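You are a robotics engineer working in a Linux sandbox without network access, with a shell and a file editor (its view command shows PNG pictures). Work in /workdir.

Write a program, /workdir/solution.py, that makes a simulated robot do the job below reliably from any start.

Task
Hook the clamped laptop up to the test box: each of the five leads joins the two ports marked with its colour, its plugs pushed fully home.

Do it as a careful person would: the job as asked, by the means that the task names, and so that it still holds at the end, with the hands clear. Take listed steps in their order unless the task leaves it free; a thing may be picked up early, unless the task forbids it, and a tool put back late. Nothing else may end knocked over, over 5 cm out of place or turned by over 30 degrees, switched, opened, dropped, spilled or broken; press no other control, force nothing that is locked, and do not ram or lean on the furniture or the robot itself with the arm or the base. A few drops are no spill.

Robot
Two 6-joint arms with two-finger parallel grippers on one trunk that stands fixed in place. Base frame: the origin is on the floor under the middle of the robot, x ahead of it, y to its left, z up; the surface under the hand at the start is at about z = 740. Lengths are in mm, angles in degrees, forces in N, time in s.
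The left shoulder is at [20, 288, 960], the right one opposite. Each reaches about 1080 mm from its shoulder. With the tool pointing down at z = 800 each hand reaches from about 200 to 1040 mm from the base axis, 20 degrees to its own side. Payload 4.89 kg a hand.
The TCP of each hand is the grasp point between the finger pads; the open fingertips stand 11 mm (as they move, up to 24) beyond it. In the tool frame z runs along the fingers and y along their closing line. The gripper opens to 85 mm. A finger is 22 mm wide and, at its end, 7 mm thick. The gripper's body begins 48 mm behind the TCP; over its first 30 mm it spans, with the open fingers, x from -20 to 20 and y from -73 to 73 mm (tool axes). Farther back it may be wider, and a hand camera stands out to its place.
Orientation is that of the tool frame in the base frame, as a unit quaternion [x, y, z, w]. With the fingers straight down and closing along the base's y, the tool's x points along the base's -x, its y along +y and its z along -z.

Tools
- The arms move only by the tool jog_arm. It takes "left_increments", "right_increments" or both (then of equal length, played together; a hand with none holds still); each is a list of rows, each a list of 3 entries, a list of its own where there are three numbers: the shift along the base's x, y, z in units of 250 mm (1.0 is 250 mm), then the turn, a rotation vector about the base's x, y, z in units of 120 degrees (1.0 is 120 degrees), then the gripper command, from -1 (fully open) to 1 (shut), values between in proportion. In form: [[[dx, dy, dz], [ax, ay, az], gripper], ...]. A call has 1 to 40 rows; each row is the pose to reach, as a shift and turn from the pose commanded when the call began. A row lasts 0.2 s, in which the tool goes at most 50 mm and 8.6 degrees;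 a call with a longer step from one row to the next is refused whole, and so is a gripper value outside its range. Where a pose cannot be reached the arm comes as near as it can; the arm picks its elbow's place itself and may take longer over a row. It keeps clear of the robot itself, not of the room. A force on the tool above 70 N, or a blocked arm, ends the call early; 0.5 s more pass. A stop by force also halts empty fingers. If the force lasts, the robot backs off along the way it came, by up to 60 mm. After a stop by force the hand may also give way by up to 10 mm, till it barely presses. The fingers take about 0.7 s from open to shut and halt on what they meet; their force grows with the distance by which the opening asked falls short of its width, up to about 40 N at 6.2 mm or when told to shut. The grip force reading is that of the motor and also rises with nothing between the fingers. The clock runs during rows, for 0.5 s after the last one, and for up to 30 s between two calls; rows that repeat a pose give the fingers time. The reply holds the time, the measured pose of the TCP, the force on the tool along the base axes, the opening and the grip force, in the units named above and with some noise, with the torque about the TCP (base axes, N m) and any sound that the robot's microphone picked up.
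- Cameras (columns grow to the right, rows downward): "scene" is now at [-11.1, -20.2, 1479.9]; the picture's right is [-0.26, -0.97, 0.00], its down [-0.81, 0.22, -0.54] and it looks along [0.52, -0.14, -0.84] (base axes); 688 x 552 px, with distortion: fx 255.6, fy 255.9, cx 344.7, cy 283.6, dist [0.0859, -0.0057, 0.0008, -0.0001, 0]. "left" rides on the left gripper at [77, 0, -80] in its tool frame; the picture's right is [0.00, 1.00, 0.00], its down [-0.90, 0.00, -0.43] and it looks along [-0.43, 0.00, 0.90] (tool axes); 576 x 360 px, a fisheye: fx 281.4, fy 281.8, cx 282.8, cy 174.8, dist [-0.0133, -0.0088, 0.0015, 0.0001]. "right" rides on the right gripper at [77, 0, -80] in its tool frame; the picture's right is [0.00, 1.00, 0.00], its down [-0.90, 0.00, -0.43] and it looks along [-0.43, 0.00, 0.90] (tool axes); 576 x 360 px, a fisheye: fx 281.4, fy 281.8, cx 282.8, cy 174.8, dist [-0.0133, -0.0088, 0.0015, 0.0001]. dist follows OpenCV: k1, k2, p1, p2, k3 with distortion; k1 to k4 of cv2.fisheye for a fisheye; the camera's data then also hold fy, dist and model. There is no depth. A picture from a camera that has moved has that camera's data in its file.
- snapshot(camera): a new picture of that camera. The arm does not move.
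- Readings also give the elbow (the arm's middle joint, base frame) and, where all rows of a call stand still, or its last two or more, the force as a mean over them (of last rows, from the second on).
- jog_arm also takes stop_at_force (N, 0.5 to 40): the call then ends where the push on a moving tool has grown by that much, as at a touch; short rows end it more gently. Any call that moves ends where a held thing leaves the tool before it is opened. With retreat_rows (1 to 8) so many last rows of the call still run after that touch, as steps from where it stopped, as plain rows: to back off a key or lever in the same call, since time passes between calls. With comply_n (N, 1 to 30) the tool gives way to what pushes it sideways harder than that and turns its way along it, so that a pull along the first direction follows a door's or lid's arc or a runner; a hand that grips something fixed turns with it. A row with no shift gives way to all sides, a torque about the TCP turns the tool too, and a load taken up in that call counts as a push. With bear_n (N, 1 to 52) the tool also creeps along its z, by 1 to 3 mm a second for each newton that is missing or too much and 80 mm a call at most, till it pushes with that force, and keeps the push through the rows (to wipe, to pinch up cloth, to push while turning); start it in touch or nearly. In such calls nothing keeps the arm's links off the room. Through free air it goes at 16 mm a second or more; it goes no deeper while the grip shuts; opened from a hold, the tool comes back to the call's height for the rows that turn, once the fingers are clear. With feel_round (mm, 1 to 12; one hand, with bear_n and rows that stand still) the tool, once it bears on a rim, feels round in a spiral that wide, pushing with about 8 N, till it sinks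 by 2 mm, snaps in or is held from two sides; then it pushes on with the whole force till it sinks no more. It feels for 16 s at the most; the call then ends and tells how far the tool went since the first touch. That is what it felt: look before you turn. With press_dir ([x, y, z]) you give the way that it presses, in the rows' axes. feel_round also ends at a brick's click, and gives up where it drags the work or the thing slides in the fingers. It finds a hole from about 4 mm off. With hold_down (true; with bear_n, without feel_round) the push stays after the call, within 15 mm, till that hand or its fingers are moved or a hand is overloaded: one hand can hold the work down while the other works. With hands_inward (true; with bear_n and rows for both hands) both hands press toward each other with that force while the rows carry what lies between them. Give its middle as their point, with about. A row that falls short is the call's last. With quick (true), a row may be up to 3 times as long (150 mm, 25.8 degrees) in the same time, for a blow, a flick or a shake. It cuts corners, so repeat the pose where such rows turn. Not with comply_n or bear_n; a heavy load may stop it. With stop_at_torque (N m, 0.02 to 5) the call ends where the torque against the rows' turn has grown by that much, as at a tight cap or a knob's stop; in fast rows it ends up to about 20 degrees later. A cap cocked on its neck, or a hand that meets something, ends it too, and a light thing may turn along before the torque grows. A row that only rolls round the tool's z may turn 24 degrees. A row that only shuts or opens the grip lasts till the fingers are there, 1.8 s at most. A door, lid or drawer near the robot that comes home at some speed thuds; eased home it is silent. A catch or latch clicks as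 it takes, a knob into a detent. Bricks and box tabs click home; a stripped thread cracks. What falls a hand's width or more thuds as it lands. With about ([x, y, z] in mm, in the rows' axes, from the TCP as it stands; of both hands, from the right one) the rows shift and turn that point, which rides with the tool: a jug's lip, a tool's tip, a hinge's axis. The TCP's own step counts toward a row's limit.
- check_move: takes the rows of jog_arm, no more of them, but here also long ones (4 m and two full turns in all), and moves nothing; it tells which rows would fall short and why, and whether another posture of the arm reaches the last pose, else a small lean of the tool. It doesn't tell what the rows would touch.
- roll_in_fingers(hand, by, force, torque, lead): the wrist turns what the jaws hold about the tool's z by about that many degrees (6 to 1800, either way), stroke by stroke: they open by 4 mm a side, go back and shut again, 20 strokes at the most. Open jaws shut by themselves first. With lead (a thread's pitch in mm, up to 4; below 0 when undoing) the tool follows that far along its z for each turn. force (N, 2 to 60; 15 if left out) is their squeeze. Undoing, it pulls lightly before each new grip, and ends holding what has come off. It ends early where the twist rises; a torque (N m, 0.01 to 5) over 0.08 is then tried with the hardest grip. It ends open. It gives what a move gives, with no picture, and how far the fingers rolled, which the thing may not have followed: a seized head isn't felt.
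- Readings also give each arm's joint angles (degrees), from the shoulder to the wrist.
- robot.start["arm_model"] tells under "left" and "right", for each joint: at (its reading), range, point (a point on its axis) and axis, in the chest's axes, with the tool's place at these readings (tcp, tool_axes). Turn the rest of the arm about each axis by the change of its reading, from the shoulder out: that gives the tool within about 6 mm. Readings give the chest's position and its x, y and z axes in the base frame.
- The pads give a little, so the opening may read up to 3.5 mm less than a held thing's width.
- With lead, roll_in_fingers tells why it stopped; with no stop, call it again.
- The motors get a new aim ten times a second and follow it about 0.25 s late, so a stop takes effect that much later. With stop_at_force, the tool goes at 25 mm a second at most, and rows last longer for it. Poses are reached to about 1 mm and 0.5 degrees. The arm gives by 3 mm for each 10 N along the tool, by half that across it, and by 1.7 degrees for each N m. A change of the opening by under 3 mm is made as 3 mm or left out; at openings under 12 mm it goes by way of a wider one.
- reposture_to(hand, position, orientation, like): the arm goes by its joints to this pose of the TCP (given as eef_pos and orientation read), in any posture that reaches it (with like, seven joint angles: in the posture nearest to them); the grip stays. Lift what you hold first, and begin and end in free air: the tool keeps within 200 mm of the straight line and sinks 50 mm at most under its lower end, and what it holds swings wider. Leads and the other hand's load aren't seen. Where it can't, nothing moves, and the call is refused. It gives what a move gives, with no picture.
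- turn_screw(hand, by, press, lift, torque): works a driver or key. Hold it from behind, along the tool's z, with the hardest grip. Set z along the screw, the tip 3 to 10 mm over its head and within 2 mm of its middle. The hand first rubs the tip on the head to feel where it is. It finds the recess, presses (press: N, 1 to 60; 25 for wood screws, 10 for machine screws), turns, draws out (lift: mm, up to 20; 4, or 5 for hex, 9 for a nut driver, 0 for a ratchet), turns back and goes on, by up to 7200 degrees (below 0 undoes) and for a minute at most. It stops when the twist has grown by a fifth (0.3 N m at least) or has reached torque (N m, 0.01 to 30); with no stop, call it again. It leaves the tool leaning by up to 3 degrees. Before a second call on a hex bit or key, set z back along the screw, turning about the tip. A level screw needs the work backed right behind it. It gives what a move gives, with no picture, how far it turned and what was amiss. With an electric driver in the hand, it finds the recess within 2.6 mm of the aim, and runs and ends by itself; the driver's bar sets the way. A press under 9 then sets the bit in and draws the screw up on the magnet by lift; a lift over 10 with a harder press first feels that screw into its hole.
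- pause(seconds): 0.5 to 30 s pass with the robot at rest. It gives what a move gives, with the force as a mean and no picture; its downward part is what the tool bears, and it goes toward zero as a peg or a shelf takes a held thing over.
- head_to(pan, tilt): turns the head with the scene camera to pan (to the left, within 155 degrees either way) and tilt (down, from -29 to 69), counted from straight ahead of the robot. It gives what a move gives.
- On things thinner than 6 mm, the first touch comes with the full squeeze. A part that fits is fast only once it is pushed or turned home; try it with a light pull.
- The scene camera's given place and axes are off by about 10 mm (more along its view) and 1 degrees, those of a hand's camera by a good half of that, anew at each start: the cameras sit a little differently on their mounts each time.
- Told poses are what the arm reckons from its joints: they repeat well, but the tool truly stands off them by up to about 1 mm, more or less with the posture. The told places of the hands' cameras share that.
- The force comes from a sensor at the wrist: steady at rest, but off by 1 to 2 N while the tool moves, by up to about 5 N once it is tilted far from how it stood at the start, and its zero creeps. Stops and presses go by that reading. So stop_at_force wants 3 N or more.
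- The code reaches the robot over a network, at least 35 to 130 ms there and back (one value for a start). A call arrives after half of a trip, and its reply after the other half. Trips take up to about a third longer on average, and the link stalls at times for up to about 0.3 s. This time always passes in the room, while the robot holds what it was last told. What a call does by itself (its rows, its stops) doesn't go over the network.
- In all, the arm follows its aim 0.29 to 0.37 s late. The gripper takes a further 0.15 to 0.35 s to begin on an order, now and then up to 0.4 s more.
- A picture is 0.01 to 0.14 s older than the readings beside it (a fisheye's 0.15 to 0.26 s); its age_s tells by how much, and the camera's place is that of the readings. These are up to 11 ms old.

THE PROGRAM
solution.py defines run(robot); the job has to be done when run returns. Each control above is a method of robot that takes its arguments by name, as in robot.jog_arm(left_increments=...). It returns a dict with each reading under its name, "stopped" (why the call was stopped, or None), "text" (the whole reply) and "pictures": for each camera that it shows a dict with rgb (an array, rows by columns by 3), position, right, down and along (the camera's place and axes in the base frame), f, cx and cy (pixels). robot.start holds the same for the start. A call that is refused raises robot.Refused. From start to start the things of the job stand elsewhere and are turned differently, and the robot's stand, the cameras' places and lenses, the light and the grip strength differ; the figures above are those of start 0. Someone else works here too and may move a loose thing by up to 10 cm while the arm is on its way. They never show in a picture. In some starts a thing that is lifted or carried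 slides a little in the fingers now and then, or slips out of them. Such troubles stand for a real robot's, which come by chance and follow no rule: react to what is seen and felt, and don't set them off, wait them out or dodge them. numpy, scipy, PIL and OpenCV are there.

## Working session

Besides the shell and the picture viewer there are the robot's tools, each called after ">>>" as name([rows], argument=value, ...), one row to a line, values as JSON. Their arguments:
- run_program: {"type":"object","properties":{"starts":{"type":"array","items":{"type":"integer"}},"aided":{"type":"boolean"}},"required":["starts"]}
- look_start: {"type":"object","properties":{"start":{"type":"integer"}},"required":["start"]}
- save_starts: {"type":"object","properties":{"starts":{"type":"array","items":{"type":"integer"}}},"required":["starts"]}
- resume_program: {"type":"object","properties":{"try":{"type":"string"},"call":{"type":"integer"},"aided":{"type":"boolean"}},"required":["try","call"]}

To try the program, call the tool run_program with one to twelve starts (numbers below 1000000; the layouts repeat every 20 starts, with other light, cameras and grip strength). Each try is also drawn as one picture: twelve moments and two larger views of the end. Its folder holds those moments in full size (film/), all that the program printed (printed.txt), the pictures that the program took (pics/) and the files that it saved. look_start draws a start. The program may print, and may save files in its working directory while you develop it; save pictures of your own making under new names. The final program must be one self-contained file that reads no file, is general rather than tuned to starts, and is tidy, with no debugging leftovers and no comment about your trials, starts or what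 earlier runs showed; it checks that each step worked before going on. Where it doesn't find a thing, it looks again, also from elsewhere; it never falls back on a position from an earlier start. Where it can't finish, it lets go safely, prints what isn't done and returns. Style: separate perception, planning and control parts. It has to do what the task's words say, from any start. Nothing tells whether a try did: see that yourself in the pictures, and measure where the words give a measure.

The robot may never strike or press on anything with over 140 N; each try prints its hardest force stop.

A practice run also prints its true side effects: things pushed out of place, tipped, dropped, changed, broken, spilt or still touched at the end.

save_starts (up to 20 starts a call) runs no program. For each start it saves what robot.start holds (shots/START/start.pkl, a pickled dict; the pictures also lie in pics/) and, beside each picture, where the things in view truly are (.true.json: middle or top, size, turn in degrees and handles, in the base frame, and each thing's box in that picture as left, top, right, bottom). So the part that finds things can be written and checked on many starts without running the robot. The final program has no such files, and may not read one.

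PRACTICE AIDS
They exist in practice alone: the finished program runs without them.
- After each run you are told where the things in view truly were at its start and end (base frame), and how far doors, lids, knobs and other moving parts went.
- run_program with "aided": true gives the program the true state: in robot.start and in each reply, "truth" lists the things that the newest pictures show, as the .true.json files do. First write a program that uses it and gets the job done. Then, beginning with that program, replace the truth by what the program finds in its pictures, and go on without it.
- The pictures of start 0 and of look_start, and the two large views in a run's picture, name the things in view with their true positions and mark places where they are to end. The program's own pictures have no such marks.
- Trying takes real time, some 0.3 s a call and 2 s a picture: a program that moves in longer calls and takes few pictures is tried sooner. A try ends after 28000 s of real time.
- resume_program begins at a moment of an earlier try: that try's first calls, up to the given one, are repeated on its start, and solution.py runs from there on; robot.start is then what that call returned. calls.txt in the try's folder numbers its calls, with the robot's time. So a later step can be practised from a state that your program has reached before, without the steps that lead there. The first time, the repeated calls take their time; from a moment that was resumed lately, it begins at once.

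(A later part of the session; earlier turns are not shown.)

```bash
cd /workdir && cat dev/p6_job.py
```

```text
class Job:
    """The whole task, step by step."""

    def __init__(self, robot):
        self.robot = robot
        self.hands = [Hand(robot, "left"), Hand(robot, "right")]
        self.active = None
        self.site = None
        self.litter = None
        self.middle = np.array([600.0, 0.0, NOMINAL_TABLE_Z])
        self.tried, self.unseen, self.misgripped = Places(), Places(), Places()
        self.tugs, self.turnovers = dict.fromkeys(LEADS, 0), dict.fromkeys(LEADS, 0)
        self.not_home = set()

    # ---- Getting about ----

    def route(self, hand, goal):
        return hand.route(goal, self.middle[2] + TRAVEL_HEIGHT)

    def park(self, hand):
        place = [480.0, self.middle[1] / 2 + hand.sign * 490.0, self.middle[2] + 290.0]
        hand.glide(*self.route(hand, Pose(place, FINGERS_DOWN)), opening=FULL_OPENING, rest=0)

    def use(self, hand):
        if self.active not in (None, hand):
            self.park(self.active)
        self.active = hand

    def look_from(self, hand, tools):
        """A picture from the first of the tool poses that the arm can take."""
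        self.use(hand)
        tool = next((tool for tool in tools if hand.reaches(*self.route(hand, tool))), None)
        if tool is None:
            raise Setback(f"the {hand.side} hand cannot get to its viewpoint")
        hand.glide(*self.route(hand, tool), opening=FULL_OPENING)
        return hand.look()

    def look_down(self, hand, target, distance, lean=-CAMERA_TILT):
        tilts = ((0.0, lean), (-30.0 * hand.sign, lean), (0.0, lean + 15.0), (0.0, lean + 30.0))
        return self.look_from(hand, (viewpoint(self.site.blocks, target, distance, tool_axes(*tilt)) for tilt in tilts))

    # ---- Finding the ports ----

    def find_devices(self):
        for hand in self.hands:
            self.park(hand)
        for pan, tilt in ((0, 52), (-15, 58), (15, 58), (0, 40)):
            self.robot.head_to(pan=pan, tilt=tilt)
            view = View(self.robot.snapshot(camera="scene")["pictures"]["scene"])
            frames = {device: find_device(view, device) for device in DEVICES}
            if all(frames.values()):
                middle = Pose((frames[LAPTOP].p + frames[BOX].p) / 2, frames[BOX].R)
                self.middle = middle.p - PORT_HEIGHT * UP
                return frames, find_table_edge(view, middle)
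        raise Setback("the laptop and the box were not both found")

    def survey_ports(self, hand, frames, is_rough):
        """Looks at each row of ports from several sides, keeping well clear while its place is rough."""
        self.use(hand)
        survey = hand.survey = Survey(frames)
        for device in DEVICES:
            for distance, heading, lean, roll in SURVEY_VIEWS:
                if survey.seen(device) < 4:
                    frame = survey.frames[device]
                    blocks = [block for other in DEVICES for block in device_blocks(other, survey.frames[other])]
                    margin = 65.0 if is_rough and not survey.sightings else 18.0 if survey.seen(device) > 1 else 30.0
                    tool = viewpoint(blocks, frame.p, distance, tool_axes(frame.heading + heading, lean, roll), margin)
                    path = [tool] if survey.seen(device) else self.route(hand, tool)
                    if hand.reaches(*path):
                        hand.glide(*path)
                        survey.add(hand.look(), device)
            if survey.seen(device) < 3:
                raise Setback(f"the ports of the {device.name} were not made out")

    def prepare(self):
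        frames, edge = self.find_devices()
        left, right = self.hands
        self.survey_ports(right, frames, is_rough=True)
        self.survey_ports(left, right.survey.frames, is_rough=False)
        self.middle = np.mean([frame.p for frame in left.survey.frames.values()], 0) - PORT_HEIGHT * UP
        self.site = Site(left.survey, edge)

    # ---- Choosing a plug ----

    def choose(self):
        """Looks over the table, from more places if a plug is missing, and picks the next plug."""
        site = self.site
        xs, ys = np.arange(-420.0, 150.0, 2.0), np.arange(-560.0, 560.0, 2.0)
        missing = [lead for lead in LEADS if site.open_ports(lead)]
        views, moves = [], []
        for x, y in OVERVIEW_PLACES:
            views.append(self.look_down(self.active, site.frame.apply([x, y, 0]), 385.0))
            litter = find_litter(views[-1], site, site.frame, xs, ys)
            self.litter = litter if len(views) == 1 else self.litter
            for lead in list(missing):
                fits = [Fit(fit.pose, fit.support - 0.15 * self.unseen.count(lead, fit.pose))
                        for fit in find_plugs(views[-1], lead, site, site.frame, xs, ys)]
                fits = sorted(fits, key=lambda fit: -fit.support)[:len(site.open_ports(lead))]
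                moves += rank_moves(views[-1], site, lead, fits, litter)
                if fits and fits[0].support > SURE_SUPPORT:
                    missing.remove(lead)
            if not missing:
                break
        for lead, device in product(missing, DEVICES):
            if (device, lead) in site.seated:
                pose = guess_free_end(views[0], lead, site.survey.port(device, lead), site)
                moves += [Move(lead, pose, site.open_ports(lead)[0], 70.0, is_seen=False)] if pose else []
        return min(moves, key=lambda move: move.cost + 3.0 * self.tried.count(move.lead, move.pose) ** 2, default=None)

    def path_to_port(self, hand, move, tool):
        """The way of a hand that takes a plug with that tool pose and carries it to its port."""
        held = squared_hold(tool.inverse() @ move.pose)
        inserted = insertion_pose(move.lead, hand.survey.port(move.device, move.lead), held, move.lead.tip_length + 8.0)
        return [*self.route(hand, tool), tool.shifted(CARRY_HEIGHT * UP), inserted]

    def hand_for(self, move):
        """The hand whose wrist suits the plug's heading, unless the other one reaches better."""
        heading, side = move.pose.heading, self.site.frame.local(move.pose.p)[1]
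        liking = side / 450.0 - np.sin(np.radians(heading))
        hands = sorted(self.hands, key=lambda hand: -hand.sign * liking)
        if self.tried.count(move.lead, move.pose) % 4 > 1:
            hands.reverse()
        axes = tool_axes(heading, GRASP_LEAN)
        tool = floored(Pose(body_middle(move.lead, move.pose), axes), 30.0, self.site.table_z)
        for to_port, hand in product((True, False), hands):
            self.use(hand)
            if hand.reaches(*(self.path_to_port(hand, move, tool) if to_port else self.route(hand, tool))):
                return hand
        return hands[0]

    # ---- Taking it ----

    def examine(self, hand, move):
        """A close look at the plug. Returns the picture and the move as that picture has it."""
        lead, pose = move.lead, move.pose
        span = np.arange(-130.0, 130.0, 2.0)
        misses = self.unseen.count(lead, pose)
        for _ in range(3):
            view = self.look_from(hand, close_viewpoints(self.site, lead, pose)[2 * misses % 8:])
            fits = find_plugs(view, lead, self.site, Pose([*pose.p[:2], self.site.table_z]), span, span)
            fit = min(fits, key=lambda fit: np.linalg.norm(fit.pose.p - pose.p) - 150.0 * fit.support, default=None)
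            if fit is None:
                break
            if np.linalg.norm(fit.pose.p - pose.p) < 30.0:
                return view, replace(move, pose=fit.pose, is_seen=True)
            if fit.support < SURE_SUPPORT:
                break
            pose = fit.pose
        self.unseen.add(lead, move.pose)
        if move.is_seen and not misses:
            raise Setback(f"the {lead.name} plug is not where it was seen")
        return view, replace(move, pose=pose, is_seen=False)

    def pick_grasp(self, hand, move, view):
        """The cheapest grasp that the arm can reach. A tug gets dearer with each one made."""
        site, lead, pose = self.site, move.lead, move.pose
        trace = trace_cable(view, lead, pose, site)
        self.litter = self.litter.apart_from(lead, pose, trace)
        litter = find_litter(view, site, pose.levelled(site.table_z), np.arange(-220.0, 30.0), np.arange(-160.0, 160.0))
        litter = litter.without(view, lead, pose, trace)
        firm = next((grasp for grasp in firm_grasps(lead, pose, litter, site)
                     if move.is_seen and hand.reaches(*self.path_to_port(hand, move, grasp.tool))), None)
        misgrips = self.misgripped.count(lead, pose)
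        margin = firm.cost + 30.0 * misgrips - TUG_COST * (1 + self.tugs[lead]) if firm else np.inf
        loose = [grasp for grasp in loose_grasps(lead, pose, trace, litter, site, move.is_seen and misgrips < 2)
                 if grasp.cost < margin] if margin > 0 else []
        for tug in islice(tugs_in_order(lead, pose, loose, self.litter, site), max(misgrips - 2, 0), None):
            end = tug.tool.shifted(tug.shift)
            if hand.reaches(*self.route(hand, tug.tool), end.shifted(TUG_LIFT * UP), end):
                return tug
        if firm is None:
            raise Setback(f"the {lead.name} plug cannot be grasped where it lies")
        return firm

    def hover_over(self, hand, grasp, opening):
        above = grasp.tool.shifted(45.0 * UP)
        hand.glide(*hand.route(above, min(hand.aim.p[2], self.site.table_z + TRAVEL_HEIGHT)), opening=opening)

    def pinch(self, hand, tool, opening, leeway, overshoot=2.5):
        """Comes down to a touch and shuts the fingers, unless they stop more than leeway too high."""
        hand.move(tool.shifted(40.0 * UP), tool.shifted(-overshoot * UP), opening=opening, step=4.0, stop_at_force=4.0)
        if hand.pose.p[2] - tool.p[2] > leeway:
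            return False
        hand.set_grip(0.0)
        return hand.opening > 1.5

    def take(self, hand, move, view, grasp):
        """Pinches the plug by its flanks. Returns its frame in the tool, and its roll as it lay."""
        lead, table_z = move.lead, self.site.table_z
        self.hover_over(hand, grasp, grasp.opening + 14.0)
        fit = fit_lying([view, hand.look()], lead, move.pose, table_z)
        if fit.support < 0.45:
            self.misgripped.add(lead, move.pose)
            raise Setback(f"the {lead.name} plug does not lie as it seemed to")
        tool = fit.pose.unrolled() @ move.pose.unrolled().inverse() @ grasp.tool
        is_piled = tool.p[2] > grasp.tool.p[2] + 3.5
        if not self.pinch(hand, tool, grasp.opening, lead.height / 2 - 1.5, 0.5 if is_piled else 2.5) or not (
                lead.height - 1.5 < hand.opening < np.hypot(lead.width, lead.height * (not lead.is_round)) + 1.0):
            self.misgripped.add(lead, move.pose)
            raise Setback(f"the fingers did not close on the {lead.name} plug")
        return squared_hold(hand.pose.inverse() @ fit.pose), plug_roll(lead, fit.pose)

    def tug(self, hand, move, grasp):
        """Drags a plug that cannot be grasped firmly where it lies to a free spot."""
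        self.hover_over(hand, grasp, grasp.opening)
        if not self.pinch(hand, grasp.tool, grasp.opening, 25.0):
            self.misgripped.add(move.lead, move.pose)
            raise Setback(f"the fingers missed the {move.lead.name} lead")
        self.tugs[move.lead] += 1
        self.set_down(hand, Pose(grasp.tool.p + grasp.shift, hand.aim.R), TUG_LIFT)

    def set_down(self, hand, tool, lift):
        """Takes what is held to a tool pose on the table, at a height of lift, and lets go of it."""
        start = hand.aim.shifted(max(tool.p[2] + lift - hand.aim.p[2], 0.0) * UP)
        hand.move(start, tool.shifted(lift * UP), step=5.0, angle=4.0, stop_at_force=10.0)
        hand.move(hand.aim.shifted((tool.p[2] + 1.5 - hand.aim.p[2]) * UP), step=5.0, stop_at_force=5.0)
        hand.set_grip(hand.opening + 10.0)
        hand.move(hand.aim.shifted(-25.0 * hand.aim.R[:, 2] + 25.0 * UP), step=15.0)

    def lay_aside(self, hand, lead, held, roll=0.0):
        """Lays a plug that sits badly in the fingers on a free spot, rolled over by roll, to be picked up afresh."""
        site = self.site
        plug = hand.aim @ held
        middle = site.frame.local(body_middle(lead, plug))
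        x, y, _ = site.frame.apply([min(middle[0], -110.0), middle[1], 0])
        lying = lying_pose(lead, x, y, plug.heading, site.table_z, roll)
        tool = lying @ held.inverse()
        tool = tool.shifted(max(site.table_z - tool.apply(hand_points(lead.width + 10.0))[:, 2].min(), 0.0) * UP)
        shift, _ = best_shift(lead, lying, tool, self.litter, site, distances=(1, 35, 70, 105, 140)) or (0.0, 0.0)
        self.set_down(hand, tool.shifted(shift), max(hand.aim.p[2] - tool.p[2], TUG_LIFT))

    def righting_roll(self, hand, lead, roll):
        """By how much to roll a plug that is not held by its flanks, so that it falls flat when let go."""
        if lead.is_round or hand.opening > (lead.width + lead.height) / 2:
            return -0.5 * np.clip(roll, -60.0, 60.0)
        self.turnovers[lead] += 1
        return np.copysign(50.0, roll) * (1 if self.turnovers[lead] % 2 else -1)

    # ---- Plugging it in ----

    def bring(self, hand, lead, device, held):
        """Carries the plug to its port. Returns its frame in the tool by then, or None if that won't do."""
        site, port = self.site, hand.survey.port(device, lead)
        hover = insertion_pose(lead, port, held, -35.0, (0.0, CARRY_HEIGHT - PORT_HEIGHT))
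        room = min(-75.0 - site.frame.local((hand.aim @ held).p)[0], 0.0)
        clear = hand.aim.shifted(12.0 * UP + room * port.R[:, 0])
        lifted = clear.shifted((hover.p[2] - clear.p[2]) * UP)
        hand.glide(hand.aim.shifted(12.0 * UP), clear, lifted, step=15.0, rest=0)
        hand.glide(hover, insertion_pose(lead, port, held, -14.0), step=24.0, angle=5.5)
        view = hand.look()
        if hand.opening < lead.height - 1.5:
            raise Setback(f"the {lead.name} plug has slipped out")
        fit = find_held(view, lead, view.tool @ held)
        held = upright_hold(lead, view.tool.inverse() @ fit.pose)
        inserted = insertion_pose(lead, port, held, lead.tip_length).apply(hand_points(lead.width))
        return held if fit.support > 0.55 and holds_flanks(lead, hand.opening) and site.clearance(inserted) > 0 else None

    def push(self, hand, port, deepest):
        """Pushes toward the port in short steps. Returns "home", "blocked" at the rim or "stuck" inside."""
        start, idle, ahead = hand.aim, hand.force, port.R[:, 0]
        asked, gone, touch, outcome = 2.5, 0.0, None, None
        while outcome is None:
            asked += 3.0
            hand.move(start.shifted(asked * ahead), step=1.5, rest=2)
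            last, gone, force = gone, (hand.pose.p - start.p) @ ahead, (idle - hand.force) @ ahead
            if touch is None and force > 3.0:
                touch = gone
            if hand.heard_snap:
                hand.move(start.shifted((asked + 2.0) * ahead), step=1.0, rest=1)
                outcome = "home"
            elif force > 13.0 and gone - last < 0.45 and gone - touch < 0.9 and gone < deepest - 4.0:
                outcome = "blocked"
            elif force > MAX_PUSH or gone > deepest + 3.0 or hand.reading["stopped"]:
                outcome = "stuck"
        hand.move(start.shifted(((hand.pose.p - start.p) @ ahead + 0.3) * ahead), step=4.0)
        return outcome

    def release_at(self, hand, lead, port):
        """Lets go of a plug in its port. Returns the gap that is left, or None if it fell out."""
        hand.set_grip(lead.width + 9.0)
        hand.glide(hand.aim.shifted(42.0 * UP - 6.0 * port.R[:, 0]), step=14.0)
        return seated_gap(hand.look(), lead, port)

    def press_home(self, hand, lead, port, gap):
        """Shuts the fingers behind the body of a plug that is part way in, and pushes on its back."""
        plug = port @ Pose([-gap, 0, 0])
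        behind = plug.apply([-lead.length - PAD_HALF_WIDTH - 2.5, 0, finger_reach(10.0) - 7.0])
        tool = Pose(behind, tool_axes(port.heading, 0.0))
        hand.glide(*hand.route(tool, tool.p[2] + 45.0), opening=lead.width + 9.0, step=15.0)
        hand.set_grip(0.0)
        outcome = self.push(hand, port, gap + 3.0)
        return outcome, self.release_at(hand, lead, port)

    def record(self, device, lead, outcome, gap):
        """Notes whether a port holds its plug, and whether that is home."""
        self.site.seated.discard((device, lead))
        self.not_home.discard((device, lead))
        if gap is None and outcome != "home":
            raise Setback(f"the {lead.name} plug is not in the {device.name}")
        self.site.seated.add((device, lead))
        if outcome != "home" and gap > HOME_GAP:
            self.not_home.add((device, lead))

    def plug_in(self, hand, lead, device, held):
        """Feels the held plug into its port and lets go. Returns False if it did not enter."""
        port = hand.survey.port(device, lead)
        for shift in ENTRY_SHIFTS:
            hand.glide(insertion_pose(lead, port, held, -3.0, shift), step=6.0, angle=2.0, rest=2)
            outcome = self.push(hand, port, lead.tip_length + 3.0)
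            if outcome != "blocked":
                gap = self.release_at(hand, lead, port)
                if gap is not None and (outcome != "home" or gap > HOME_GAP):
                    outcome, gap = self.press_home(hand, lead, port, max(gap, 0.0))
                self.record(device, lead, outcome, gap)
                return True
        hand.move(insertion_pose(lead, port, held, -25.0, (0, 25.0)), step=10.0)
        return False

    def connect(self, move):
        """One turn at a plug: it ends in its port, or lying where it is easier to take."""
        lead, hand = move.lead, self.hand_for(move)
        self.tried.add(lead, move.pose)
        view, move = self.examine(hand, move)
        grasp = self.pick_grasp(hand, move, view)
        if grasp.shift is not None:
            return self.tug(hand, move, grasp)
        taken, roll = self.take(hand, move, view, grasp)
        if abs(roll) > 30.0 or not holds_flanks(lead, hand.opening):
            return self.lay_aside(hand, lead, taken, self.righting_roll(hand, lead, roll))
        held = self.bring(hand, lead, move.device, taken)
        if held is None or not self.plug_in(hand, lead, move.device, held):
            self.lay_aside(hand, lead, taken)

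    # ---- Checking and ending ----

    def inspect(self):
        """Looks at every port; doubtful ones get a closer look, and their plugs another push."""
        for device, hand in sorted(zip(DEVICES, self.hands), key=lambda pair: pair[1] is not self.active):
            view = self.look_down(hand, hand.survey.frames[device].apply([-20.0, 0, 0]), 170.0, lean=-15.0)
            for lead in LEADS:
                port = hand.survey.port(device, lead)
                gap, is_seated = seated_gap(view, lead, port), (device, lead) in self.site.seated
                if is_seated != (gap is not None) or (is_seated and gap > HOME_GAP) or (device, lead) in self.not_home:
                    outcome, gap = None, seated_gap(self.look_down(hand, port.apply([-20.0, 0, 0]), 135.0, 0.0), lead, port)
                    if gap is not None and gap > HOME_GAP:
                        outcome, gap = self.press_home(hand, lead, port, gap)
                    self.record(device, lead, outcome, gap)

    def let_go(self, hand):
        """Opens the fingers, low over the table if they carry something, and lifts the hand clear."""
        if hand.asked == 0.0:
            depth = -self.site.frame.local(hand.aim.p)[0]
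            if hand.opening > 1.5 and hand.aim.p[2] > self.site.table_z + 45.0:
                tool = hand.aim.shifted(min(depth - 110.0, 0.0) * self.site.frame.R[:, 0])
                lift = tool.p[2] - self.site.table_z - 27.0
                self.set_down(hand, tool.shifted(-lift * UP), lift)
            else:
                hand.set_grip(hand.opening + 10.0)
        hand.move(hand.aim.shifted(max(self.middle[2] + TRAVEL_HEIGHT - hand.aim.p[2], 0.0) * UP), step=25.0, rest=2)

    def unfinished(self):
        done = self.site.seated - self.not_home if self.site else set()
        return [(device, lead) for device, lead in product(DEVICES, LEADS) if (device, lead) not in done]

    def work(self):
        for _ in range(MAX_TURNS):
            try:
                if self.site is None:
                    self.prepare()
                move = self.choose() if len(self.site.seated) < 2 * len(LEADS) else None
                if move:
                    self.connect(move)
                    continue
                self.inspect()
                if not self.unfinished():
                    break
            except (Setback, self.robot.Refused) as setback:
                print("Trying again:", setback)
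                if self.active:
                    self.let_go(self.active)

    def finish(self):
        if self.active:
            self.let_go(self.active)
            self.park(self.active)
        for device, lead in self.unfinished():
            print(f"Not done: the {lead.name} plug is not home in the {device.name}.")
        if not self.unfinished():
            print("All five leads are plugged in.")


def run(robot):
    job = Job(robot)
    try:
        job.work()
    finally:
        job.finish()
```

```bash
cd /workdir && cat dev/p1_view.py dev/debug.py dev/hooks.py dev/lib.py
```

```text
# =============================================================================
# Perception
# =============================================================================

class View:
    """A picture with its camera. mount corrects the told place of the camera."""

    def __init__(self, picture, mount=np.zeros(6), tool=None, opening=None):
        self.picture, self.tool, self.opening = picture, tool, opening
        u, _, vt = np.linalg.svd(np.array([picture[k] for k in ("right", "down", "along")]).T)
        self.pose = Pose(picture["position"], u @ vt).nudged(mount)
        self.focal = np.array([picture["f"], picture.get("fy", picture["f"])])
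        self.centre = np.array([picture["cx"], picture["cy"]])
        self.size = np.array(picture["rgb"].shape[1::-1])
        self._cache = {}

    def project(self, points):
        q = self.pose.local(points)
        k = self.picture.get("dist", np.zeros(5))
        if self.picture.get("model") == "fisheye":
            radius = np.hypot(q[..., 0], q[..., 1]) + 1e-9
            angle = np.arctan2(radius, q[..., 2])
            bent = angle * np.polyval([k[3], k[2], k[1], k[0], 1.0], angle ** 2)
            flat = q[..., :2] * (bent / radius)[..., None]
        else:
            x, y = (q[..., i] / np.maximum(q[..., 2], 1.0) for i in (0, 1))
            r2 = x * x + y * y
            gain = np.polyval([k[4], k[1], k[0], 1.0], np.minimum(r2, 4.0))
            flat = np.stack([x * gain + 2 * k[2] * x * y + k[3] * (r2 + 2 * x * x),
                             y * gain + 2 * k[3] * x * y + k[2] * (r2 + 2 * y * y)], -1)
        return flat * self.focal + self.centre

    def sample(self, image, points):
        """Values of a picture-sized image at a grid of points in the room."""
        return read_pixels(image, self.project(points))

    def _cached(self, key, make):
        if key not in self._cache:
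            self._cache[key] = make()
        return self._cache[key]

    @property
    def rgb(self):
        """The picture scaled so that its typical grey is (1, 1, 1)."""
        def balance():
            rgb = self.picture["rgb"].astype(np.float32)
            pixels = rgb[::3, ::3].reshape(-1, 3)
            high, low = pixels.max(1), pixels.min(1)
            grey = (high > 0.45 * np.percentile(high, 85)) & (low > 0.6 * high)
            return rgb / np.maximum(np.median(pixels[grey] if grey.any() else pixels, 0), 1.0)
        return self._cached("rgb", balance)

    @property
    def grey(self):
        return self._cached("grey", lambda: self.rgb.mean(2))

    @property
    def clear(self):
        """1 where the picture shows the room, 0 on the hand and outside the lens's circle."""
        def outline():
            rows, cols = np.indices(self.size[::-1])
            mask = np.ones(rows.shape, np.uint8)
            if self.tool is not None:
                mask[np.hypot(cols - self.centre[0], rows - self.centre[1]) > 278] = 0
                for ranges in hand_boxes(self.opening)[:12]:
                    steps = [np.linspace(low, high, 3) for low, high in ranges]
                    pixels = self.project(self.tool.apply(box_corners(*steps)))
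                    cv2.fillConvexPoly(mask, cv2.convexHull(np.round(pixels).astype(np.int32)), 0)
            return mask.astype(np.float32)
        return self._cached("clear", outline)

    def tint(self, lead):
        """How much of the lead's colour each pixel holds; it mixes linearly across an edge."""
        def measure():
            r, g, b = np.moveaxis(self.rgb, 2, 0)
            return {"yellow": lambda: np.minimum(r, g) - b - 0.6 * np.abs(r - 1.25 * g),
                    "red": lambda: r - np.maximum(g, b) - 1.5 * np.abs(g - b),
                    "green": lambda: g - np.maximum(r, b),
                    "blue": lambda: b - np.maximum(r, g),
                    "black": lambda: -np.maximum(np.maximum(r, g), b)}[lead.name]()
        return self._cached(("tint", lead.name), measure)

    def likeness(self, lead):
        """From 0 to 1: how surely each pixel shows the lead, whatever the shade."""
        def measure():
            bright = self.rgb.max(2)
            if lead is not BLACK:
                return np.clip((self.tint(lead) / (bright + 0.25) - 0.07) / 0.13, 0, 1)
            disc = cv2.getStructuringElement(cv2.MORPH_ELLIPSE, (45, 45))
            greyest = cv2.GaussianBlur(np.minimum(self.rgb.min(2), 1.3), (0, 0), 1.0)
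            padded = cv2.copyMakeBorder(greyest, 45, 45, 45, 45, cv2.BORDER_REPLICATE)
            ground = cv2.morphologyEx(padded, cv2.MORPH_CLOSE, disc)[45:-45, 45:-45]
            return np.clip((0.72 - bright / (ground + 0.02)) / 0.22, 0, 1)
        return self._cached(("likeness", lead.name), measure)


def read_pixels(image, pixels):
    pixels = np.clip(pixels, -10, 5000).astype(np.float32)
    return cv2.remap(image, pixels[..., 0], pixels[..., 1], cv2.INTER_LINEAR)


def plane_grid(pose, xs, ys):
    """Points of a frame's xy plane: rows run along xs, columns along ys."""
    x, y = np.meshgrid(xs, ys, indexing="ij")
    return pose.apply(np.stack([x, y, np.zeros_like(x)], -1))


def paint(rectangles, step):
    """Draws rectangles over the first one. Returns the image and its row and column values."""
    y0, y1, a0, a1, _ = rectangles[0]
    rows, cols = np.arange(a0, a1, step / 3), np.arange(y0, y1, step / 3)
    image = np.zeros((len(rows), len(cols)), np.float32)
    for y0, y1, a0, a1, grey in rectangles:
        image[np.ix_((rows >= a0) & (rows < a1), (cols >= y0) & (cols < y1))] = grey
    return cv2.GaussianBlur(image, (0, 0), 2.5)[::3, ::3], rows[::3], cols[::3]


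def best_match(image, template):
    _, score, _, (col, row) = cv2.minMaxLoc(cv2.matchTemplate(image, template, cv2.TM_CCOEFF_NORMED))
    return score, row, col


# ---- The devices and their ports --------------------------------------------

def find_device(view, device):
    """Rough frame of a device from its top in a scene picture, or None."""
    step = 3.0
    template, rows, cols = paint(device.top_look, step)
    xs, ys = np.arange(300, 1150, step), np.arange(-750, 750, step)
    best_score, best = 0.5, None
    for yaw in range(-24, 25, 3):
        plane = Pose([0, 0, NOMINAL_TABLE_Z + device.height], turn("z", yaw))
        score, row, col = best_match(view.sample(view.grey, plane_grid(plane, xs, ys)), template)
        if score > best_score:
            front = [xs[row] - rows[0], ys[col] - cols[0], PORT_HEIGHT - device.height]
            best_score, best = score, plane @ Pose(front)
    return best


def front_plane(frame):
    """The frame whose x runs up a device's front from the table, y along it."""
    return frame @ Pose([0, 0, -PORT_HEIGHT], turn("y", -90))


def align_front(view, device, guess, reach):
    """Frame within reach of the guess under which a device's front fits a hand picture, or None."""
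    step, bar = 0.8, device.bar_height
    labels = []
    for y in port_offsets(device)[:, 1]:
        half = device.pitch / 2 - 2.5
        labels += [(y - half, y + half, bar - 1.3, bar + 1.3, 0.3),
                   (y - 13, y + 13, bar - 8.5, bar - 3, 0.6)]
    template, rows, cols = paint(device.front_look + tuple(labels), step)
    heights = np.arange(rows[0] - 14.0, rows[-1] + 14.0, step)
    ys = np.arange(cols[0] - reach, cols[-1] + reach, step)
    darkest = view.rgb.min(2)

    def attempt(frame):
        image = view.sample(darkest, plane_grid(front_plane(frame), heights, ys))
        score, row, col = best_match(image, template)
        return score, frame @ Pose([0, ys[col] - cols[0], heights[row] - rows[0]])

    depths = 15.0 * np.arange(-(reach // 15), reach // 15 + 1)
    score, frame = max((attempt(guess @ Pose([depth, 0, 0])) for depth in depths), key=lambda t: t[0])
    for size in (4.0, 2.0, 1.0, 0.5):
        for _ in range(4):
            steps = [sign * size * np.eye(6)[axis] * scale
                     for axis, scale in ((0, 2.5), (5, 1.0), (3, 0.3)) for sign in (-1, 1)]
            new_score, new_frame = max((attempt(frame.nudged(s)) for s in steps), key=lambda t: t[0])
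            if new_score <= score:
                break
            score, frame = new_score, new_frame
    return frame if score > 0.6 and abs(frame.p[2] - guess.p[2]) < 25.0 else None


def bar_mismatch(view, device, frame):
    """For each port and lead, how unlike the lead's colour the port's mark is."""
    wanted = np.log(np.array([lead.rgb for lead in LEADS]) + 0.25)
    costs = []
    for y in port_offsets(device)[:, 1]:
        grid = plane_grid(front_plane(frame), device.bar_height + np.arange(-1.5, 1.6, 0.5),
                          y + np.arange(-12, 13.0))
        strips = view.sample(view.rgb, grid).mean(1)
        shade = np.log(strips[np.argmin(strips.min(1))] + 0.05)
        hue_error = (shade - shade.mean()) - 0.6 * (wanted - wanted.mean(1, keepdims=True))
        costs.append((hue_error ** 2).sum(1))
    return np.array(costs)


def hole_cover(u, v, size, is_round, blur):
    """Share of a blurred hole at the places u, v from its middle."""
    if is_round:
        radius = np.hypot(u, v) + 1e-6
        sigma = np.hypot(blur[0] * u, blur[1] * v) / radius + 1e-6
        return 0.5 + 0.5 * erf((size[0] / 2 - radius) / sigma / np.sqrt(2))
    across, upward = (erf((s / 2 - a) / b / np.sqrt(2)) + erf((s / 2 + a) / b / np.sqrt(2))
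                      for a, s, b in zip((u, v), size, blur))
    return across * upward / 4


def hole_patch(lead, margin):
    """A grid over a port's hole and the face around it, in the port's frame."""
    wide, high = np.array(lead.hole) / 2 + [margin, 0.7 * margin]
    u, v = np.meshgrid(np.linspace(-wide, wide, int(5 * wide)), np.linspace(-high, high, int(5 * high)))
    return np.stack([np.zeros_like(u), u, v], -1)


def measure_hole(view, port, lead, reach=3.0, margin=3.5):
    """The port's frame shifted to where the picture shows its framed hole, or None."""
    size, patch = np.array(lead.hole), hole_patch(lead, margin)
    u, v = patch[..., 1], patch[..., 2]
    pixels = view.project(port.apply([[0, 0, 0], [0, 1, 0], [0, 0, 1]]))
    blur = np.linalg.norm(np.linalg.inv((pixels[1:] - pixels[0]).T), axis=1)
    basis = np.stack([np.ones_like(u), u, v, hole_cover(u, v, size, lead.is_round, blur),
                      hole_cover(u, v, size + 1.4, lead.is_round, blur)], -1).reshape(-1, 5)
    inverse = np.linalg.pinv(basis)

    def misfit(shift):
        values = view.sample(view.grey, port.apply(patch + [0, *shift])).ravel()
        weights = inverse @ values
        left = basis @ weights - values
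        trend = basis[:, :3] @ np.linalg.lstsq(basis[:, :3], values, rcond=None)[0] - values
        return left @ left / (trend @ trend + 1e-9) + (weights[3] > 0)

    steps = np.linspace(-reach, reach, 7)
    shift = np.array(min(product(steps, 0.8 * steps), key=misfit))
    for step in (0.5, 0.3, 0.2):
        for axis in np.eye(2) * step:
            before, here, after = misfit(shift - axis), misfit(shift), misfit(shift + axis)
            bend = max(before + after - 2 * here, 1e-9)
            shift = shift + axis * np.clip((before - after) / (2 * bend), -1.5, 1.5)
    return port @ Pose([0, *shift]) if misfit(shift) < 0.35 else None


class Survey:
    """What one hand has measured of the ports, together with its camera's mount."""

    def __init__(self, frames):
        self.frames = dict(frames)
        self.guesses = dict(frames)
        self.mount = np.zeros(6)
        self.mismatch = {device: np.zeros((5, 5)) for device in DEVICES}
        self.sightings = []
        self.error = np.inf

    def order(self, device):
        """The leads that belong in the device's ports, from left to right."""
        return [LEADS[i] for i in linear_sum_assignment(self.mismatch[device])[1]]

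    def port(self, device, lead):
        return self.frames[device] @ Pose(port_offsets(device)[self.order(device).index(lead)])

    @property
    def table_z(self):
        return np.mean([frame.p[2] for frame in self.frames.values()]) - PORT_HEIGHT

    def seen(self, device):
        return sum(sighting[0] is device for sighting in self.sightings)

    def add(self, view, device):
        """Takes in a picture of a device's front. Returns whether it showed the ports."""
        frame = align_front(view, device, self.frames[device], 14 if self.seen(device) else 60)
        if frame is None:
            return False
        if not self.sightings:
            shift = (frame.p - self.frames[device].p) * [1, 1, 0]
            self.frames = {other: guess.shifted(shift) for other, guess in self.frames.items()}
            self.guesses = dict(self.frames)
        self.mismatch[device] += bar_mismatch(view, device, frame)
        offsets, pixels = [], []
        for offset, lead in zip(port_offsets(device), self.order(device)):
            port = frame @ Pose(offset)
            in_sight = view.sample(view.clear, port.apply(hole_patch(lead, 6.0))).min() == 1
            hole = measure_hole(view, port, lead) if in_sight else None
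            if hole:
                offsets.append(offset)
                pixels.append(view.project(hole.p))
        if len(offsets) < 3:
            return False
        self.sightings.append((device, view.picture, np.array(offsets), np.array(pixels)))
        self._adjust()
        return True

    def _adjust(self):
        """Fits the mount and both devices to all sightings."""
        def unpack(x):
            return {device: self.guesses[device].nudged([*x[i:i + 3], 0, 0, x[i + 3]])
                    for device, i in zip(DEVICES, (6, 10))}

        def pixel_errors(x):
            frames = unpack(x)
            return np.concatenate([(View(picture, x[:6]).project(frames[device].apply(offsets)) - pixels).ravel()
                                   for device, picture, offsets, pixels in self.sightings])

        spread = np.array([5, 5, 5, 0.8, 0.8, 0.8] + [40, 40, 4, 8] * 2)
        x = least_squares(lambda x: np.r_[pixel_errors(x), 0.3 * x / spread], np.zeros(14)).x
        x = least_squares(lambda x: np.r_[pixel_errors(x), 0.3 * x / spread], x, loss="cauchy", f_scale=0.5).x
        self.mount, self.frames = x[:6], unpack(x)
        self.error = np.median(np.abs(pixel_errors(x)))


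def find_table_edge(view, frame):
    """Distance from the ports' plane to the table's near edge, from a scene picture."""
    distances = np.arange(150, 600, 2.0)
    plane = frame @ Pose([0, 0, -PORT_HEIGHT])
    profile = np.median(view.sample(view.grey, plane_grid(plane, -distances, np.arange(-200, 200, 4.0))), 1)
    dark = np.flatnonzero(profile < 0.62 * np.median(profile[:40]))
    return distances[dark[0]] if len(dark) else distances[-1]




# ======== development logging ========
import pickle as _pk, os as _os, time as _time, traceback as _tb
np.set_printoptions(precision=1, suppress=True, linewidth=200)
_LOG = open('log.txt', 'w', buffering=1); _print = print
def print(*a): _print(*a, file=_LOG)
_N = [0]; _CALL = [0]; _TAG = ['']; _JOB = [None]; _TRUTH = [None]
def _f(x):
    if isinstance(x, Pose):
        return f"{x.p}{Rotation.from_matrix(x.R).as_euler('ZYX', degrees=True)}"
    if isinstance(x, Fit): return f"Fit({_f(x.pose)} {x.support:.2f})"
    if isinstance(x, (Lead, Device)): return x.name
    if isinstance(x, Hand): return x.side
    if isinstance(x, View): return f"v{getattr(x, 'n', '?')}"
    if isinstance(x, (list, tuple)): return '[' + ', '.join(_f(a) for a in x) + ']'
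    if isinstance(x, float): return f"{x:.2f}"
    if isinstance(x, np.ndarray): return str(x).replace('\n', '') if x.size < 13 else f'<{len(x)}>'
    if hasattr(x, '__dataclass_fields__'): return type(x).__name__ + '(' + ' '.join(_f(getattr(x, k)) for k in x.__dataclass_fields__) + ')'
    if isinstance(x, (Site, Survey, Job, dict)): return '.'
    return str(x)
class _Spy:
    def __init__(s, r): s._r = r; s.start = r.start; s.Refused = r.Refused
    def __getattr__(s, k):
        fn = getattr(s._r, k)
        def call(**kw):
            _CALL[0] += 1
            r = fn(**kw)
            if 'truth' in r: _TRUTH[0] = r['truth']
            known = ('time_s', 'left', 'right', 'chest', 'head', 'every row')
            if k == 'jog_arm':
                extra = [l[:110] for l in r['text'].split('\n') if l and not l.startswith(known) and 'changed by as much' not in l]
                if extra: print(f'      #{_CALL[0]}', extra)
            if k == 'check_move' and 'short' in r['text']: print('      check:', r['text'][:130])
            return r
        return call
def _wrap(owner, name, show=True, args=True):
    fn = owner[name] if isinstance(owner, dict) else getattr(owner, name)
    def w(*a, **k):
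        old = _TAG[0]
        if not isinstance(owner, dict):
            _TAG[0] = name
            if args: print(f'#{_CALL[0]} {name}', ' '.join(_f(x) for x in a[1:]))
        try: r = fn(*a, **k)
        finally: _TAG[0] = old
        if show and r is not None: print(f'   {name}', ' '.join(_f(x) for x in a[:2] if isinstance(x, (View, Lead))), '->', _f(r))
        return r
    if isinstance(owner, dict): owner[name] = w
    else: setattr(owner, name, w)
_look = Hand.look
def _look2(s):
    v = _look(s); v.n = _N[0]; _N[0] += 1
    p = dict(v.picture); p['rgb'] = cv2.imencode('.png', p['rgb'])[1].tobytes()
    j = _JOB[0]
    st = None if j.site is None else (j.site.edge, [(d.name, l.name) for d, l in j.site.seated])
    sv = {h.side: (h.survey.mount, {d.name: (f.p, f.R) for d, f in h.survey.frames.items()}, {d.name: m for d, m in h.survey.mismatch.items()}) for h in j.hands if h.survey}
    _pk.dump(dict(tag=_TAG[0], side=s.side, pic=p, mount=s.survey.mount, tool=(v.tool.p, v.tool.R), opening=v.opening, site=st, surveys=sv, call=_CALL[0], truth=_TRUTH[0]), open(f'v{v.n:03d}.pkl', 'wb'))
    return v
Hand.look = _look2
_move = Hand.move
def _move2(s, *g, **k):
    r = _move(s, *g, **k)
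    if _TAG[0] in _VERBOSE: print(f'      #{_CALL[0]} to {g[-1].p} at {s.pose.p} F {s.force} M {s._read("moment").round(2).tolist()} op {s.opening} {s._read("gripper_force")}', '' if r else 'STOP')
    return r
Hand.move = _move2
_rank = rank_moves
def rank_moves(*a, **k):
    r = _rank(*a, **k)
    print('      ranks', _f(a[0]), a[2].name, ' '.join(f'({m.pose.p[0]:.0f},{m.pose.p[1]:.0f},{m.pose.heading:.0f}) {f.support:.2f}={m.cost:.0f}' for m, f in zip(r, a[3])))
    return r
def _restore(job, path):
    d = _pk.load(open(path, 'rb')); D = {x.name: x for x in DEVICES}; L = {x.name: x for x in LEADS}
    for h in job.hands:
        m, fr, mm = d['surveys'][h.side]
        h.survey = Survey({D[k]: Pose(*v) for k, v in fr.items()}); h.survey.mount = m; h.survey.mismatch = {D[k]: v for k, v in mm.items()}
        if h.side == d['side']: job.active = h
    job.site = Site(job.hands[0].survey, d['site'][0]); job.site.seated = {(D[a], L[b]) for a, b in d['site'][1]}
    job.middle = job.site.frame.p
def run(robot):
    job = _JOB[0] = Job(_Spy(robot))
    t = _time.process_time()
    try:
        if _RESUME: _restore(job, _RESUME)
        job.work()
    except Exception: print(_tb.format_exc()); _print('CRASH')
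    _print('left:', _f(job.unfinished()), 'turns', len(job.tried.entries), 'tugs', sum(job.tugs.values()))
    print('sim time', job.active.reading['time_s'], 'cpu', round(_time.process_time() - t), 'calls', _CALL[0], 'views', _N[0])
    try:
        job.look_down(job.active, job.site.frame.apply([-85, 0, 0]), 385.0); job.finish()
    except Exception: print(_tb.format_exc())
_VERBOSE = ('pinch', 'push', 'set_down', 'bring')
for _n in ('seated_gap', 'fit_lying', 'guess_free_end'): _wrap(globals(), _n)
for _n in ('survey_ports', 'choose', 'hand_for', 'examine', 'pick_grasp', 'pinch', 'take', 'tug', 'set_down', 'lay_aside', 'bring', 'push', 'press_home', 'plug_in', 'let_go', 'inspect'):
    _wrap(Job, _n, args=_n not in ('push', 'hand_for', 'examine', 'pick_grasp', 'pinch', 'take', 'tug'))
_fh = find_held
def find_held(view, lead, expected):
    a = fit_plug([view], lead, expected, HELD_SPREAD, reach=4.0); r = _fh(view, lead, expected)
    print('   held', _f(view), 'steady', expected.offset_to(a.pose), round(a.support, 2), *(['SLID', expected.offset_to(r.pose), round(r.support, 2)] if r.support != a.support else []))
    return r
_prep = Job.prepare
def _prep2(s):
    _prep(s)
    for h in s.hands: print(h.side, 'mount', h.survey.mount.round(2).tolist(), [_f(f) for f in h.survey.frames.values()], 'err', round(h.survey.error, 2), [''.join(l.name[0] if l is not BLACK else 'k' for l in h.survey.order(d)) for d in DEVICES], 'edge', s.site.edge)
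Job.prepare = _prep2
import glob, os, pickle, sys
_d=os.path.dirname(os.path.abspath(__file__))
exec(compile(''.join(open(f).read() for f in sorted(glob.glob(_d+'/p[0-9]*.py'))),'all','exec'))
np.set_printoptions(precision=2,suppress=True,linewidth=180)
def tool_of(r,side): return Pose(r[side+'_eef_pos'],Rotation.from_quat(r[side+'_orientation']).as_matrix())
DN={x.name:x for x in DEVICES}; LN={x.name:x for x in LEADS}
def rundir(r):
    return r if os.path.isdir(str(r)) else sorted(glob.glob(f'/workdir/runs/{int(r):03d}_*'))[0]
def load(run,n):
    d=pickle.load(open(f'{rundir(run)}/v{n:03d}.pkl','rb')); p=dict(d['pic'])
    p['rgb']=cv2.imdecode(np.frombuffer(p['rgb'],'u1'),1)
    v=View(p,d['mount'],Pose(*d['tool']),d['opening']); v.n=n; v.d=d; v.tag=d['tag']; v.side=d['side']
    sv={}
    for side,(m,fr,mm) in d['surveys'].items():
        s=sv[side]=Survey({DN[k]:Pose(*x) for k,x in fr.items()}); s.mount=m; s.mismatch={DN[k]:x for k,x in mm.items()}
    v.survey=sv[d['side']]
    if d['site']:
        v.site=Site(sv['left'],d['site'][0]); v.site.seated={(DN[a],LN[b]) for a,b in d['site'][1]}
    return v
def nviews(run): return len(glob.glob(rundir(run)+'/v[0-9]*.pkl'))
def fp(x): return f"{x.p}{Rotation.from_matrix(x.R).as_euler('ZYX', degrees=True)}"
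def montage(ims,cols,path='/workdir/tmp/a.png'):
    ims=list(ims)
    while len(ims)%cols: ims.append(ims[0]*0)
    cv2.imwrite(path,np.vstack([np.hstack(ims[i:i+cols]) for i in range(0,len(ims),cols)]))
def bgr(v,gain=130): return np.clip(v.rgb[...,::-1]*gain,0,255).astype('u1')
def label(im,t):
    im=np.ascontiguousarray(im); cv2.putText(im,t,(5,16),0,.5,(0,255,255),1); return im
def draw(view,lead,pose,sc=4,half=50,gain=130):
    pts,n=plug_outline(view,lead,pose); px=view.project(pose.apply(pts)); off,sure=find_edges(view,lead,px,n,2.5)
    c=np.clip(view.project(body_middle(lead,pose)).round().astype(int),0,view.size-1)
    im=np.pad(bgr(view,gain),((half,half),(half,half),(0,0)))[c[1]:c[1]+2*half,c[0]:c[0]+2*half]
    im=cv2.resize(im,None,fx=sc,fy=sc,interpolation=cv2.INTER_CUBIC)
    for p,o,s,nn in zip(px,off,sure,n):
        q=((p-c+half+.5)*sc).astype(int); cv2.circle(im,tuple(q),1,(255,255,255),-1)
        if s>.3: q=((p+o*nn-c+half+.5)*sc).astype(int); cv2.circle(im,tuple(q),1,(255,0,255),-1)
    return np.ascontiguousarray(im[::-1,::-1])
```

```bash
cd /workdir && ls -t tmp/*.py | head -20; cat tmp/det.py; for f in $(ls -t tmp/*.py | head -3); do echo "== $f"; cat $f; done
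```

```text
tmp/feat2.py
tmp/feat.py
tmp/rev.py
tmp/det.py
tmp/pull.py
tmp/fin.py
tmp/held2.py
tmp/held.py
tmp/tr.py
tmp/pushes.py
tmp/t10.py
tmp/t9.py
tmp/t8.py
tmp/t7.py
tmp/t6.py
tmp/t5.py
tmp/sv.py
tmp/t4.py
tmp/t3.py
tmp/t2.py
# detections vs truth on overview pictures
import sys,re,time; sys.path.insert(0,'/workdir/dev')
from lib import *
from multiprocessing import Pool
def one(run):
    out=[]; t0=time.process_time(); nv=0
    for n in range(15,nviews(run)):
        d=pickle.load(open(f'{run}/v{n:03d}.pkl','rb'))
        if d['tag']!='choose' or not d['truth']: continue
        v=load(run,n); site=v.site; nv+=1
        xs, ys = np.arange(-420.0, 150.0, 2.0), np.arange(-560.0, 560.0, 2.0)
        for lead in LEADS:
            k=len(site.open_ports(lead))
            if not k: continue
            fits=find_plugs(v,lead,site,site.frame,xs,ys)
            T=[x for x in d['truth'] if lead.name in x['name'] and 'plug' in x['name'] and x['centre'][2]<770]
            good=[any(np.linalg.norm(f.pose.apply([(lead.tip_length-lead.length-10)/2,0,0])[:2]-x['centre'][:2])<7 and abs(wrap(f.pose.heading-x['yaw']-90))<15 for x in T) for f in fits]
            out.append((run[5:],n,lead.name,k,[(round(f.support,2),g) for f,g in zip(fits,good)]))
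    return out,(time.process_time()-t0)/max(nv,1)
if __name__=='__main__':
    runs=sorted(sum((glob.glob(a) for a in sys.argv[1:]),[]))
    R=Pool(2).map(one,runs); A=sum((r[0] for r in R),[])
    tot=sum(a[3] for a in A); ok=sum(sum(g for s,g in a[4][:a[3]]) for a in A)
    print('plugs',tot,'found',ok,'cpu/view',np.mean([r[1] for r in R]).round(2))
    tr=np.array([s for a in A for s,g in a[4] if g]); fa=np.array([s for a in A for s,g in a[4] if not g])
    print('true',np.histogram(tr,[0,.5,.55,.62,.7,.8,1.1])[0],'false',np.histogram(fa,[0,.5,.55,.62,.7,.8,1.1])[0])
    print(' '.join(f"{a[0][9:]}:{a[1]}{a[2][:3]}{[(float(s),int(g)) for s,g in a[4][:a[3]]]}".replace(' ','') for a in A if sum(g for s,g in a[4][:a[3]])<a[3]))
== tmp/feat2.py
import pickle,numpy as np
np.set_printoptions(precision=2,suppress=True,linewidth=180)
A=pickle.load(open('tmp/feat.pkl','rb'))
X=np.array([a[6:] for a in A],float); e=np.array([a[4:6] for a in A]); blk=np.array([a[3]=='black' for a in A])
good=(e[:,0]<4.5)&(e[:,1]<12); bad=(e[:,0]>8)|(e[:,1]>25)
names='score support own othbody owntip othtip rel rolled bright'.split()
def auc(s,m):
    t,f=s[good&m],s[bad&m]; ths=np.sort(t)
    return ' '.join(f'miss{k}:{(f>ths[k]).sum()}' for k in (3,10,25,60))
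for m,nm in ((~blk,'col'),(blk,'blk')):
    print(nm,(good&m).sum(),(bad&m).sum())
    for w in (0,.3,.5,.7,1): print(' w',w,auc((1-w)*X[:,0]+w*X[:,1],m))
    k=m&(good|bad); Z=np.c_[X[k],np.ones(k.sum())]; y=good[k]*1.; b=np.zeros(Z.shape[1])
    for _ in range(30):
        p=1/(1+np.exp(-Z@b)); b+=np.linalg.solve(Z.T@(Z*(p*(1-p))[:,None])+.05*np.eye(len(b)),Z.T@(y-p)-.05*b)
    print(dict(zip(names,b.round(1).tolist())),auc(np.c_[X,np.ones(len(X))]@b,m))
print('bright true',np.percentile(X[good,8],[5,25,50,75,95]),'false',np.percentile(X[bad,8],[5,25,50,75,95]))
for ws,wo,wb,wr in ((.5,0,0,0),(.5,.3,0,0),(.5,.3,.15,0),(.5,.3,.25,.06),(.6,.3,.2,.06),(.6,.2,.2,.06),(.6,.4,.2,.06),(.55,.3,.3,.06)):
    s=(1-ws)*X[:,0]+ws*X[:,1]+wo*X[:,3]+wb*(np.clip(X[:,8],.5,1.4)-1.2)-wr*X[:,7]
    print(ws,wo,wb,wr,'col',auc(s,~blk),'| blk',auc(s,blk),'|',np.sort(s[good])[[3,10,25,60]],[(s[bad]>t).sum() for t in (.45,.5,.55,.6,.65)])
s=.4*X[:,0]+.6*X[:,1]+.3*X[:,3]+.2*(np.clip(X[:,8],.5,1.4)-1.2)-.06*X[:,7]
print([ (A[i][0][:3]+A[i][0][9:],A[i][1],A[i][3][:3],round(s[i],2),int(e[i,0]),int(e[i,1])) for i in np.nonzero(bad&(s>.62))[0]].__repr__().replace('np.float64','').replace(' ','').replace("'",''))
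== tmp/feat.py
import sys,re,time; sys.path.insert(0,'/workdir/dev')
from lib import *
from multiprocessing import Pool
def one(run):
    out=[]
    for n in range(15,nviews(run)):
        d=pickle.load(open(f'{run}/v{n:03d}.pkl','rb'))
        if d['tag'] not in ('choose','examine') or not d['truth']: continue
        v=load(run,n); site=v.site
        xs, ys, plane = np.arange(-420.0, 150.0, 2.0), np.arange(-560.0, 560.0, 2.0), site.frame
        if d['tag']=='examine':
            a=v.pose.R[:,2]; c=v.pose.p+a*(site.table_z-v.pose.p[2])/a[2]; plane=Pose(c); xs=ys=np.arange(-130.,130,2)
        for lead in LEADS:
            if not site.open_ports(lead): continue
            T=[x for x in d['truth'] if lead.name in x['name'] and 'plug' in x['name'] and x['centre'][2]<770]
            for s,p in spot_plugs(v,lead,plane,xs,ys,lambda g:site.in_sight(v,g)&site.on_table(g,4.0 if lead is BLACK else -20.)):
                f=fit_plug([v],lead,p,LYING_SPREAD,reach=4.0); q=f.pose
                e=min([(np.linalg.norm(q.apply([(lead.tip_length-lead.length-10)/2,0,0])[:2]-x['centre'][:2]),abs(wrap(q.heading-x['yaw']-90))) for x in T] or [(99,99)])
                w=lead.height if abs(plug_roll(lead,q))>45 else lead.width; L=q.levelled(q.p[2]+.2*lead.height)
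                body=plane_grid(L,np.linspace(2-lead.length,-2,12),np.linspace(1.5-w/2,w/2-1.5,5))
                tip=plane_grid(q.levelled(q.p[2]),np.linspace(3,lead.tip_length-1,6),np.linspace(-1.2,1.2,3))
                rel=plane_grid(q.levelled(q.p[2]),np.linspace(-lead.length-12,-lead.length-2,6),np.linspace(-1.2,1.2,3))
                oth=np.max([v.likeness(o) for o in LEADS if o is not lead and o is not BLACK],0)
                out.append((run[5:],n,d['tag'],lead.name,*e,s,f.support,v.sample(v.likeness(lead),body).mean(),v.sample(oth,body).mean(),v.sample(v.likeness(lead),tip).mean(),v.sample(oth,tip).mean(),v.sample(v.likeness(lead),rel).mean(),abs(plug_roll(lead,p))>45,v.sample(v.grey,tip).max()))
    return out
if __name__=='__main__':
    runs=sorted(sum((glob.glob(a) for a in sys.argv[1:]),[]))
    pickle.dump(sum(Pool(2).map(one,runs),[]),open('tmp/feat.pkl','wb'))
== tmp/rev.py
import sys,re; sys.path.insert(0,'/workdir/dev')
from lib import *
for n in (76,77):
    v=load('runs/012_start7',n); lead=LN['red']; span=np.arange(-130.,130,2); site=v.site
    for s,p in spot_plugs(v,lead,Pose([469,-10,v.site.table_z]),span,span,lambda g:site.in_sight(v,g)):
        f=fit_plug([v],lead,p,LYING_SPREAD,reach=4.0); print(n,round(s,2),body_middle(lead,p),round(p.heading),round(plug_roll(lead,p)),round(f.support,2))
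    p=lying_pose(lead,459,-23,-152,site.table_z); f=fit_plug([v],lead,p,LYING_SPREAD,reach=4.0); print('true',body_middle(lead,f.pose),f.pose.heading,f.support)
    c=body_middle(lead,f.pose); g=plane_grid(Pose([c[0],c[1],site.table_z+.65*lead.height]),np.arange(-36,37,2.),np.arange(-36,37,2.))
    like=v.sample(v.likeness(lead),g); K=plug_kernels(lead.length,lead.width,round(f.pose.heading),2.0); print([round(float(like.ravel()@k),2) for k in K])
```

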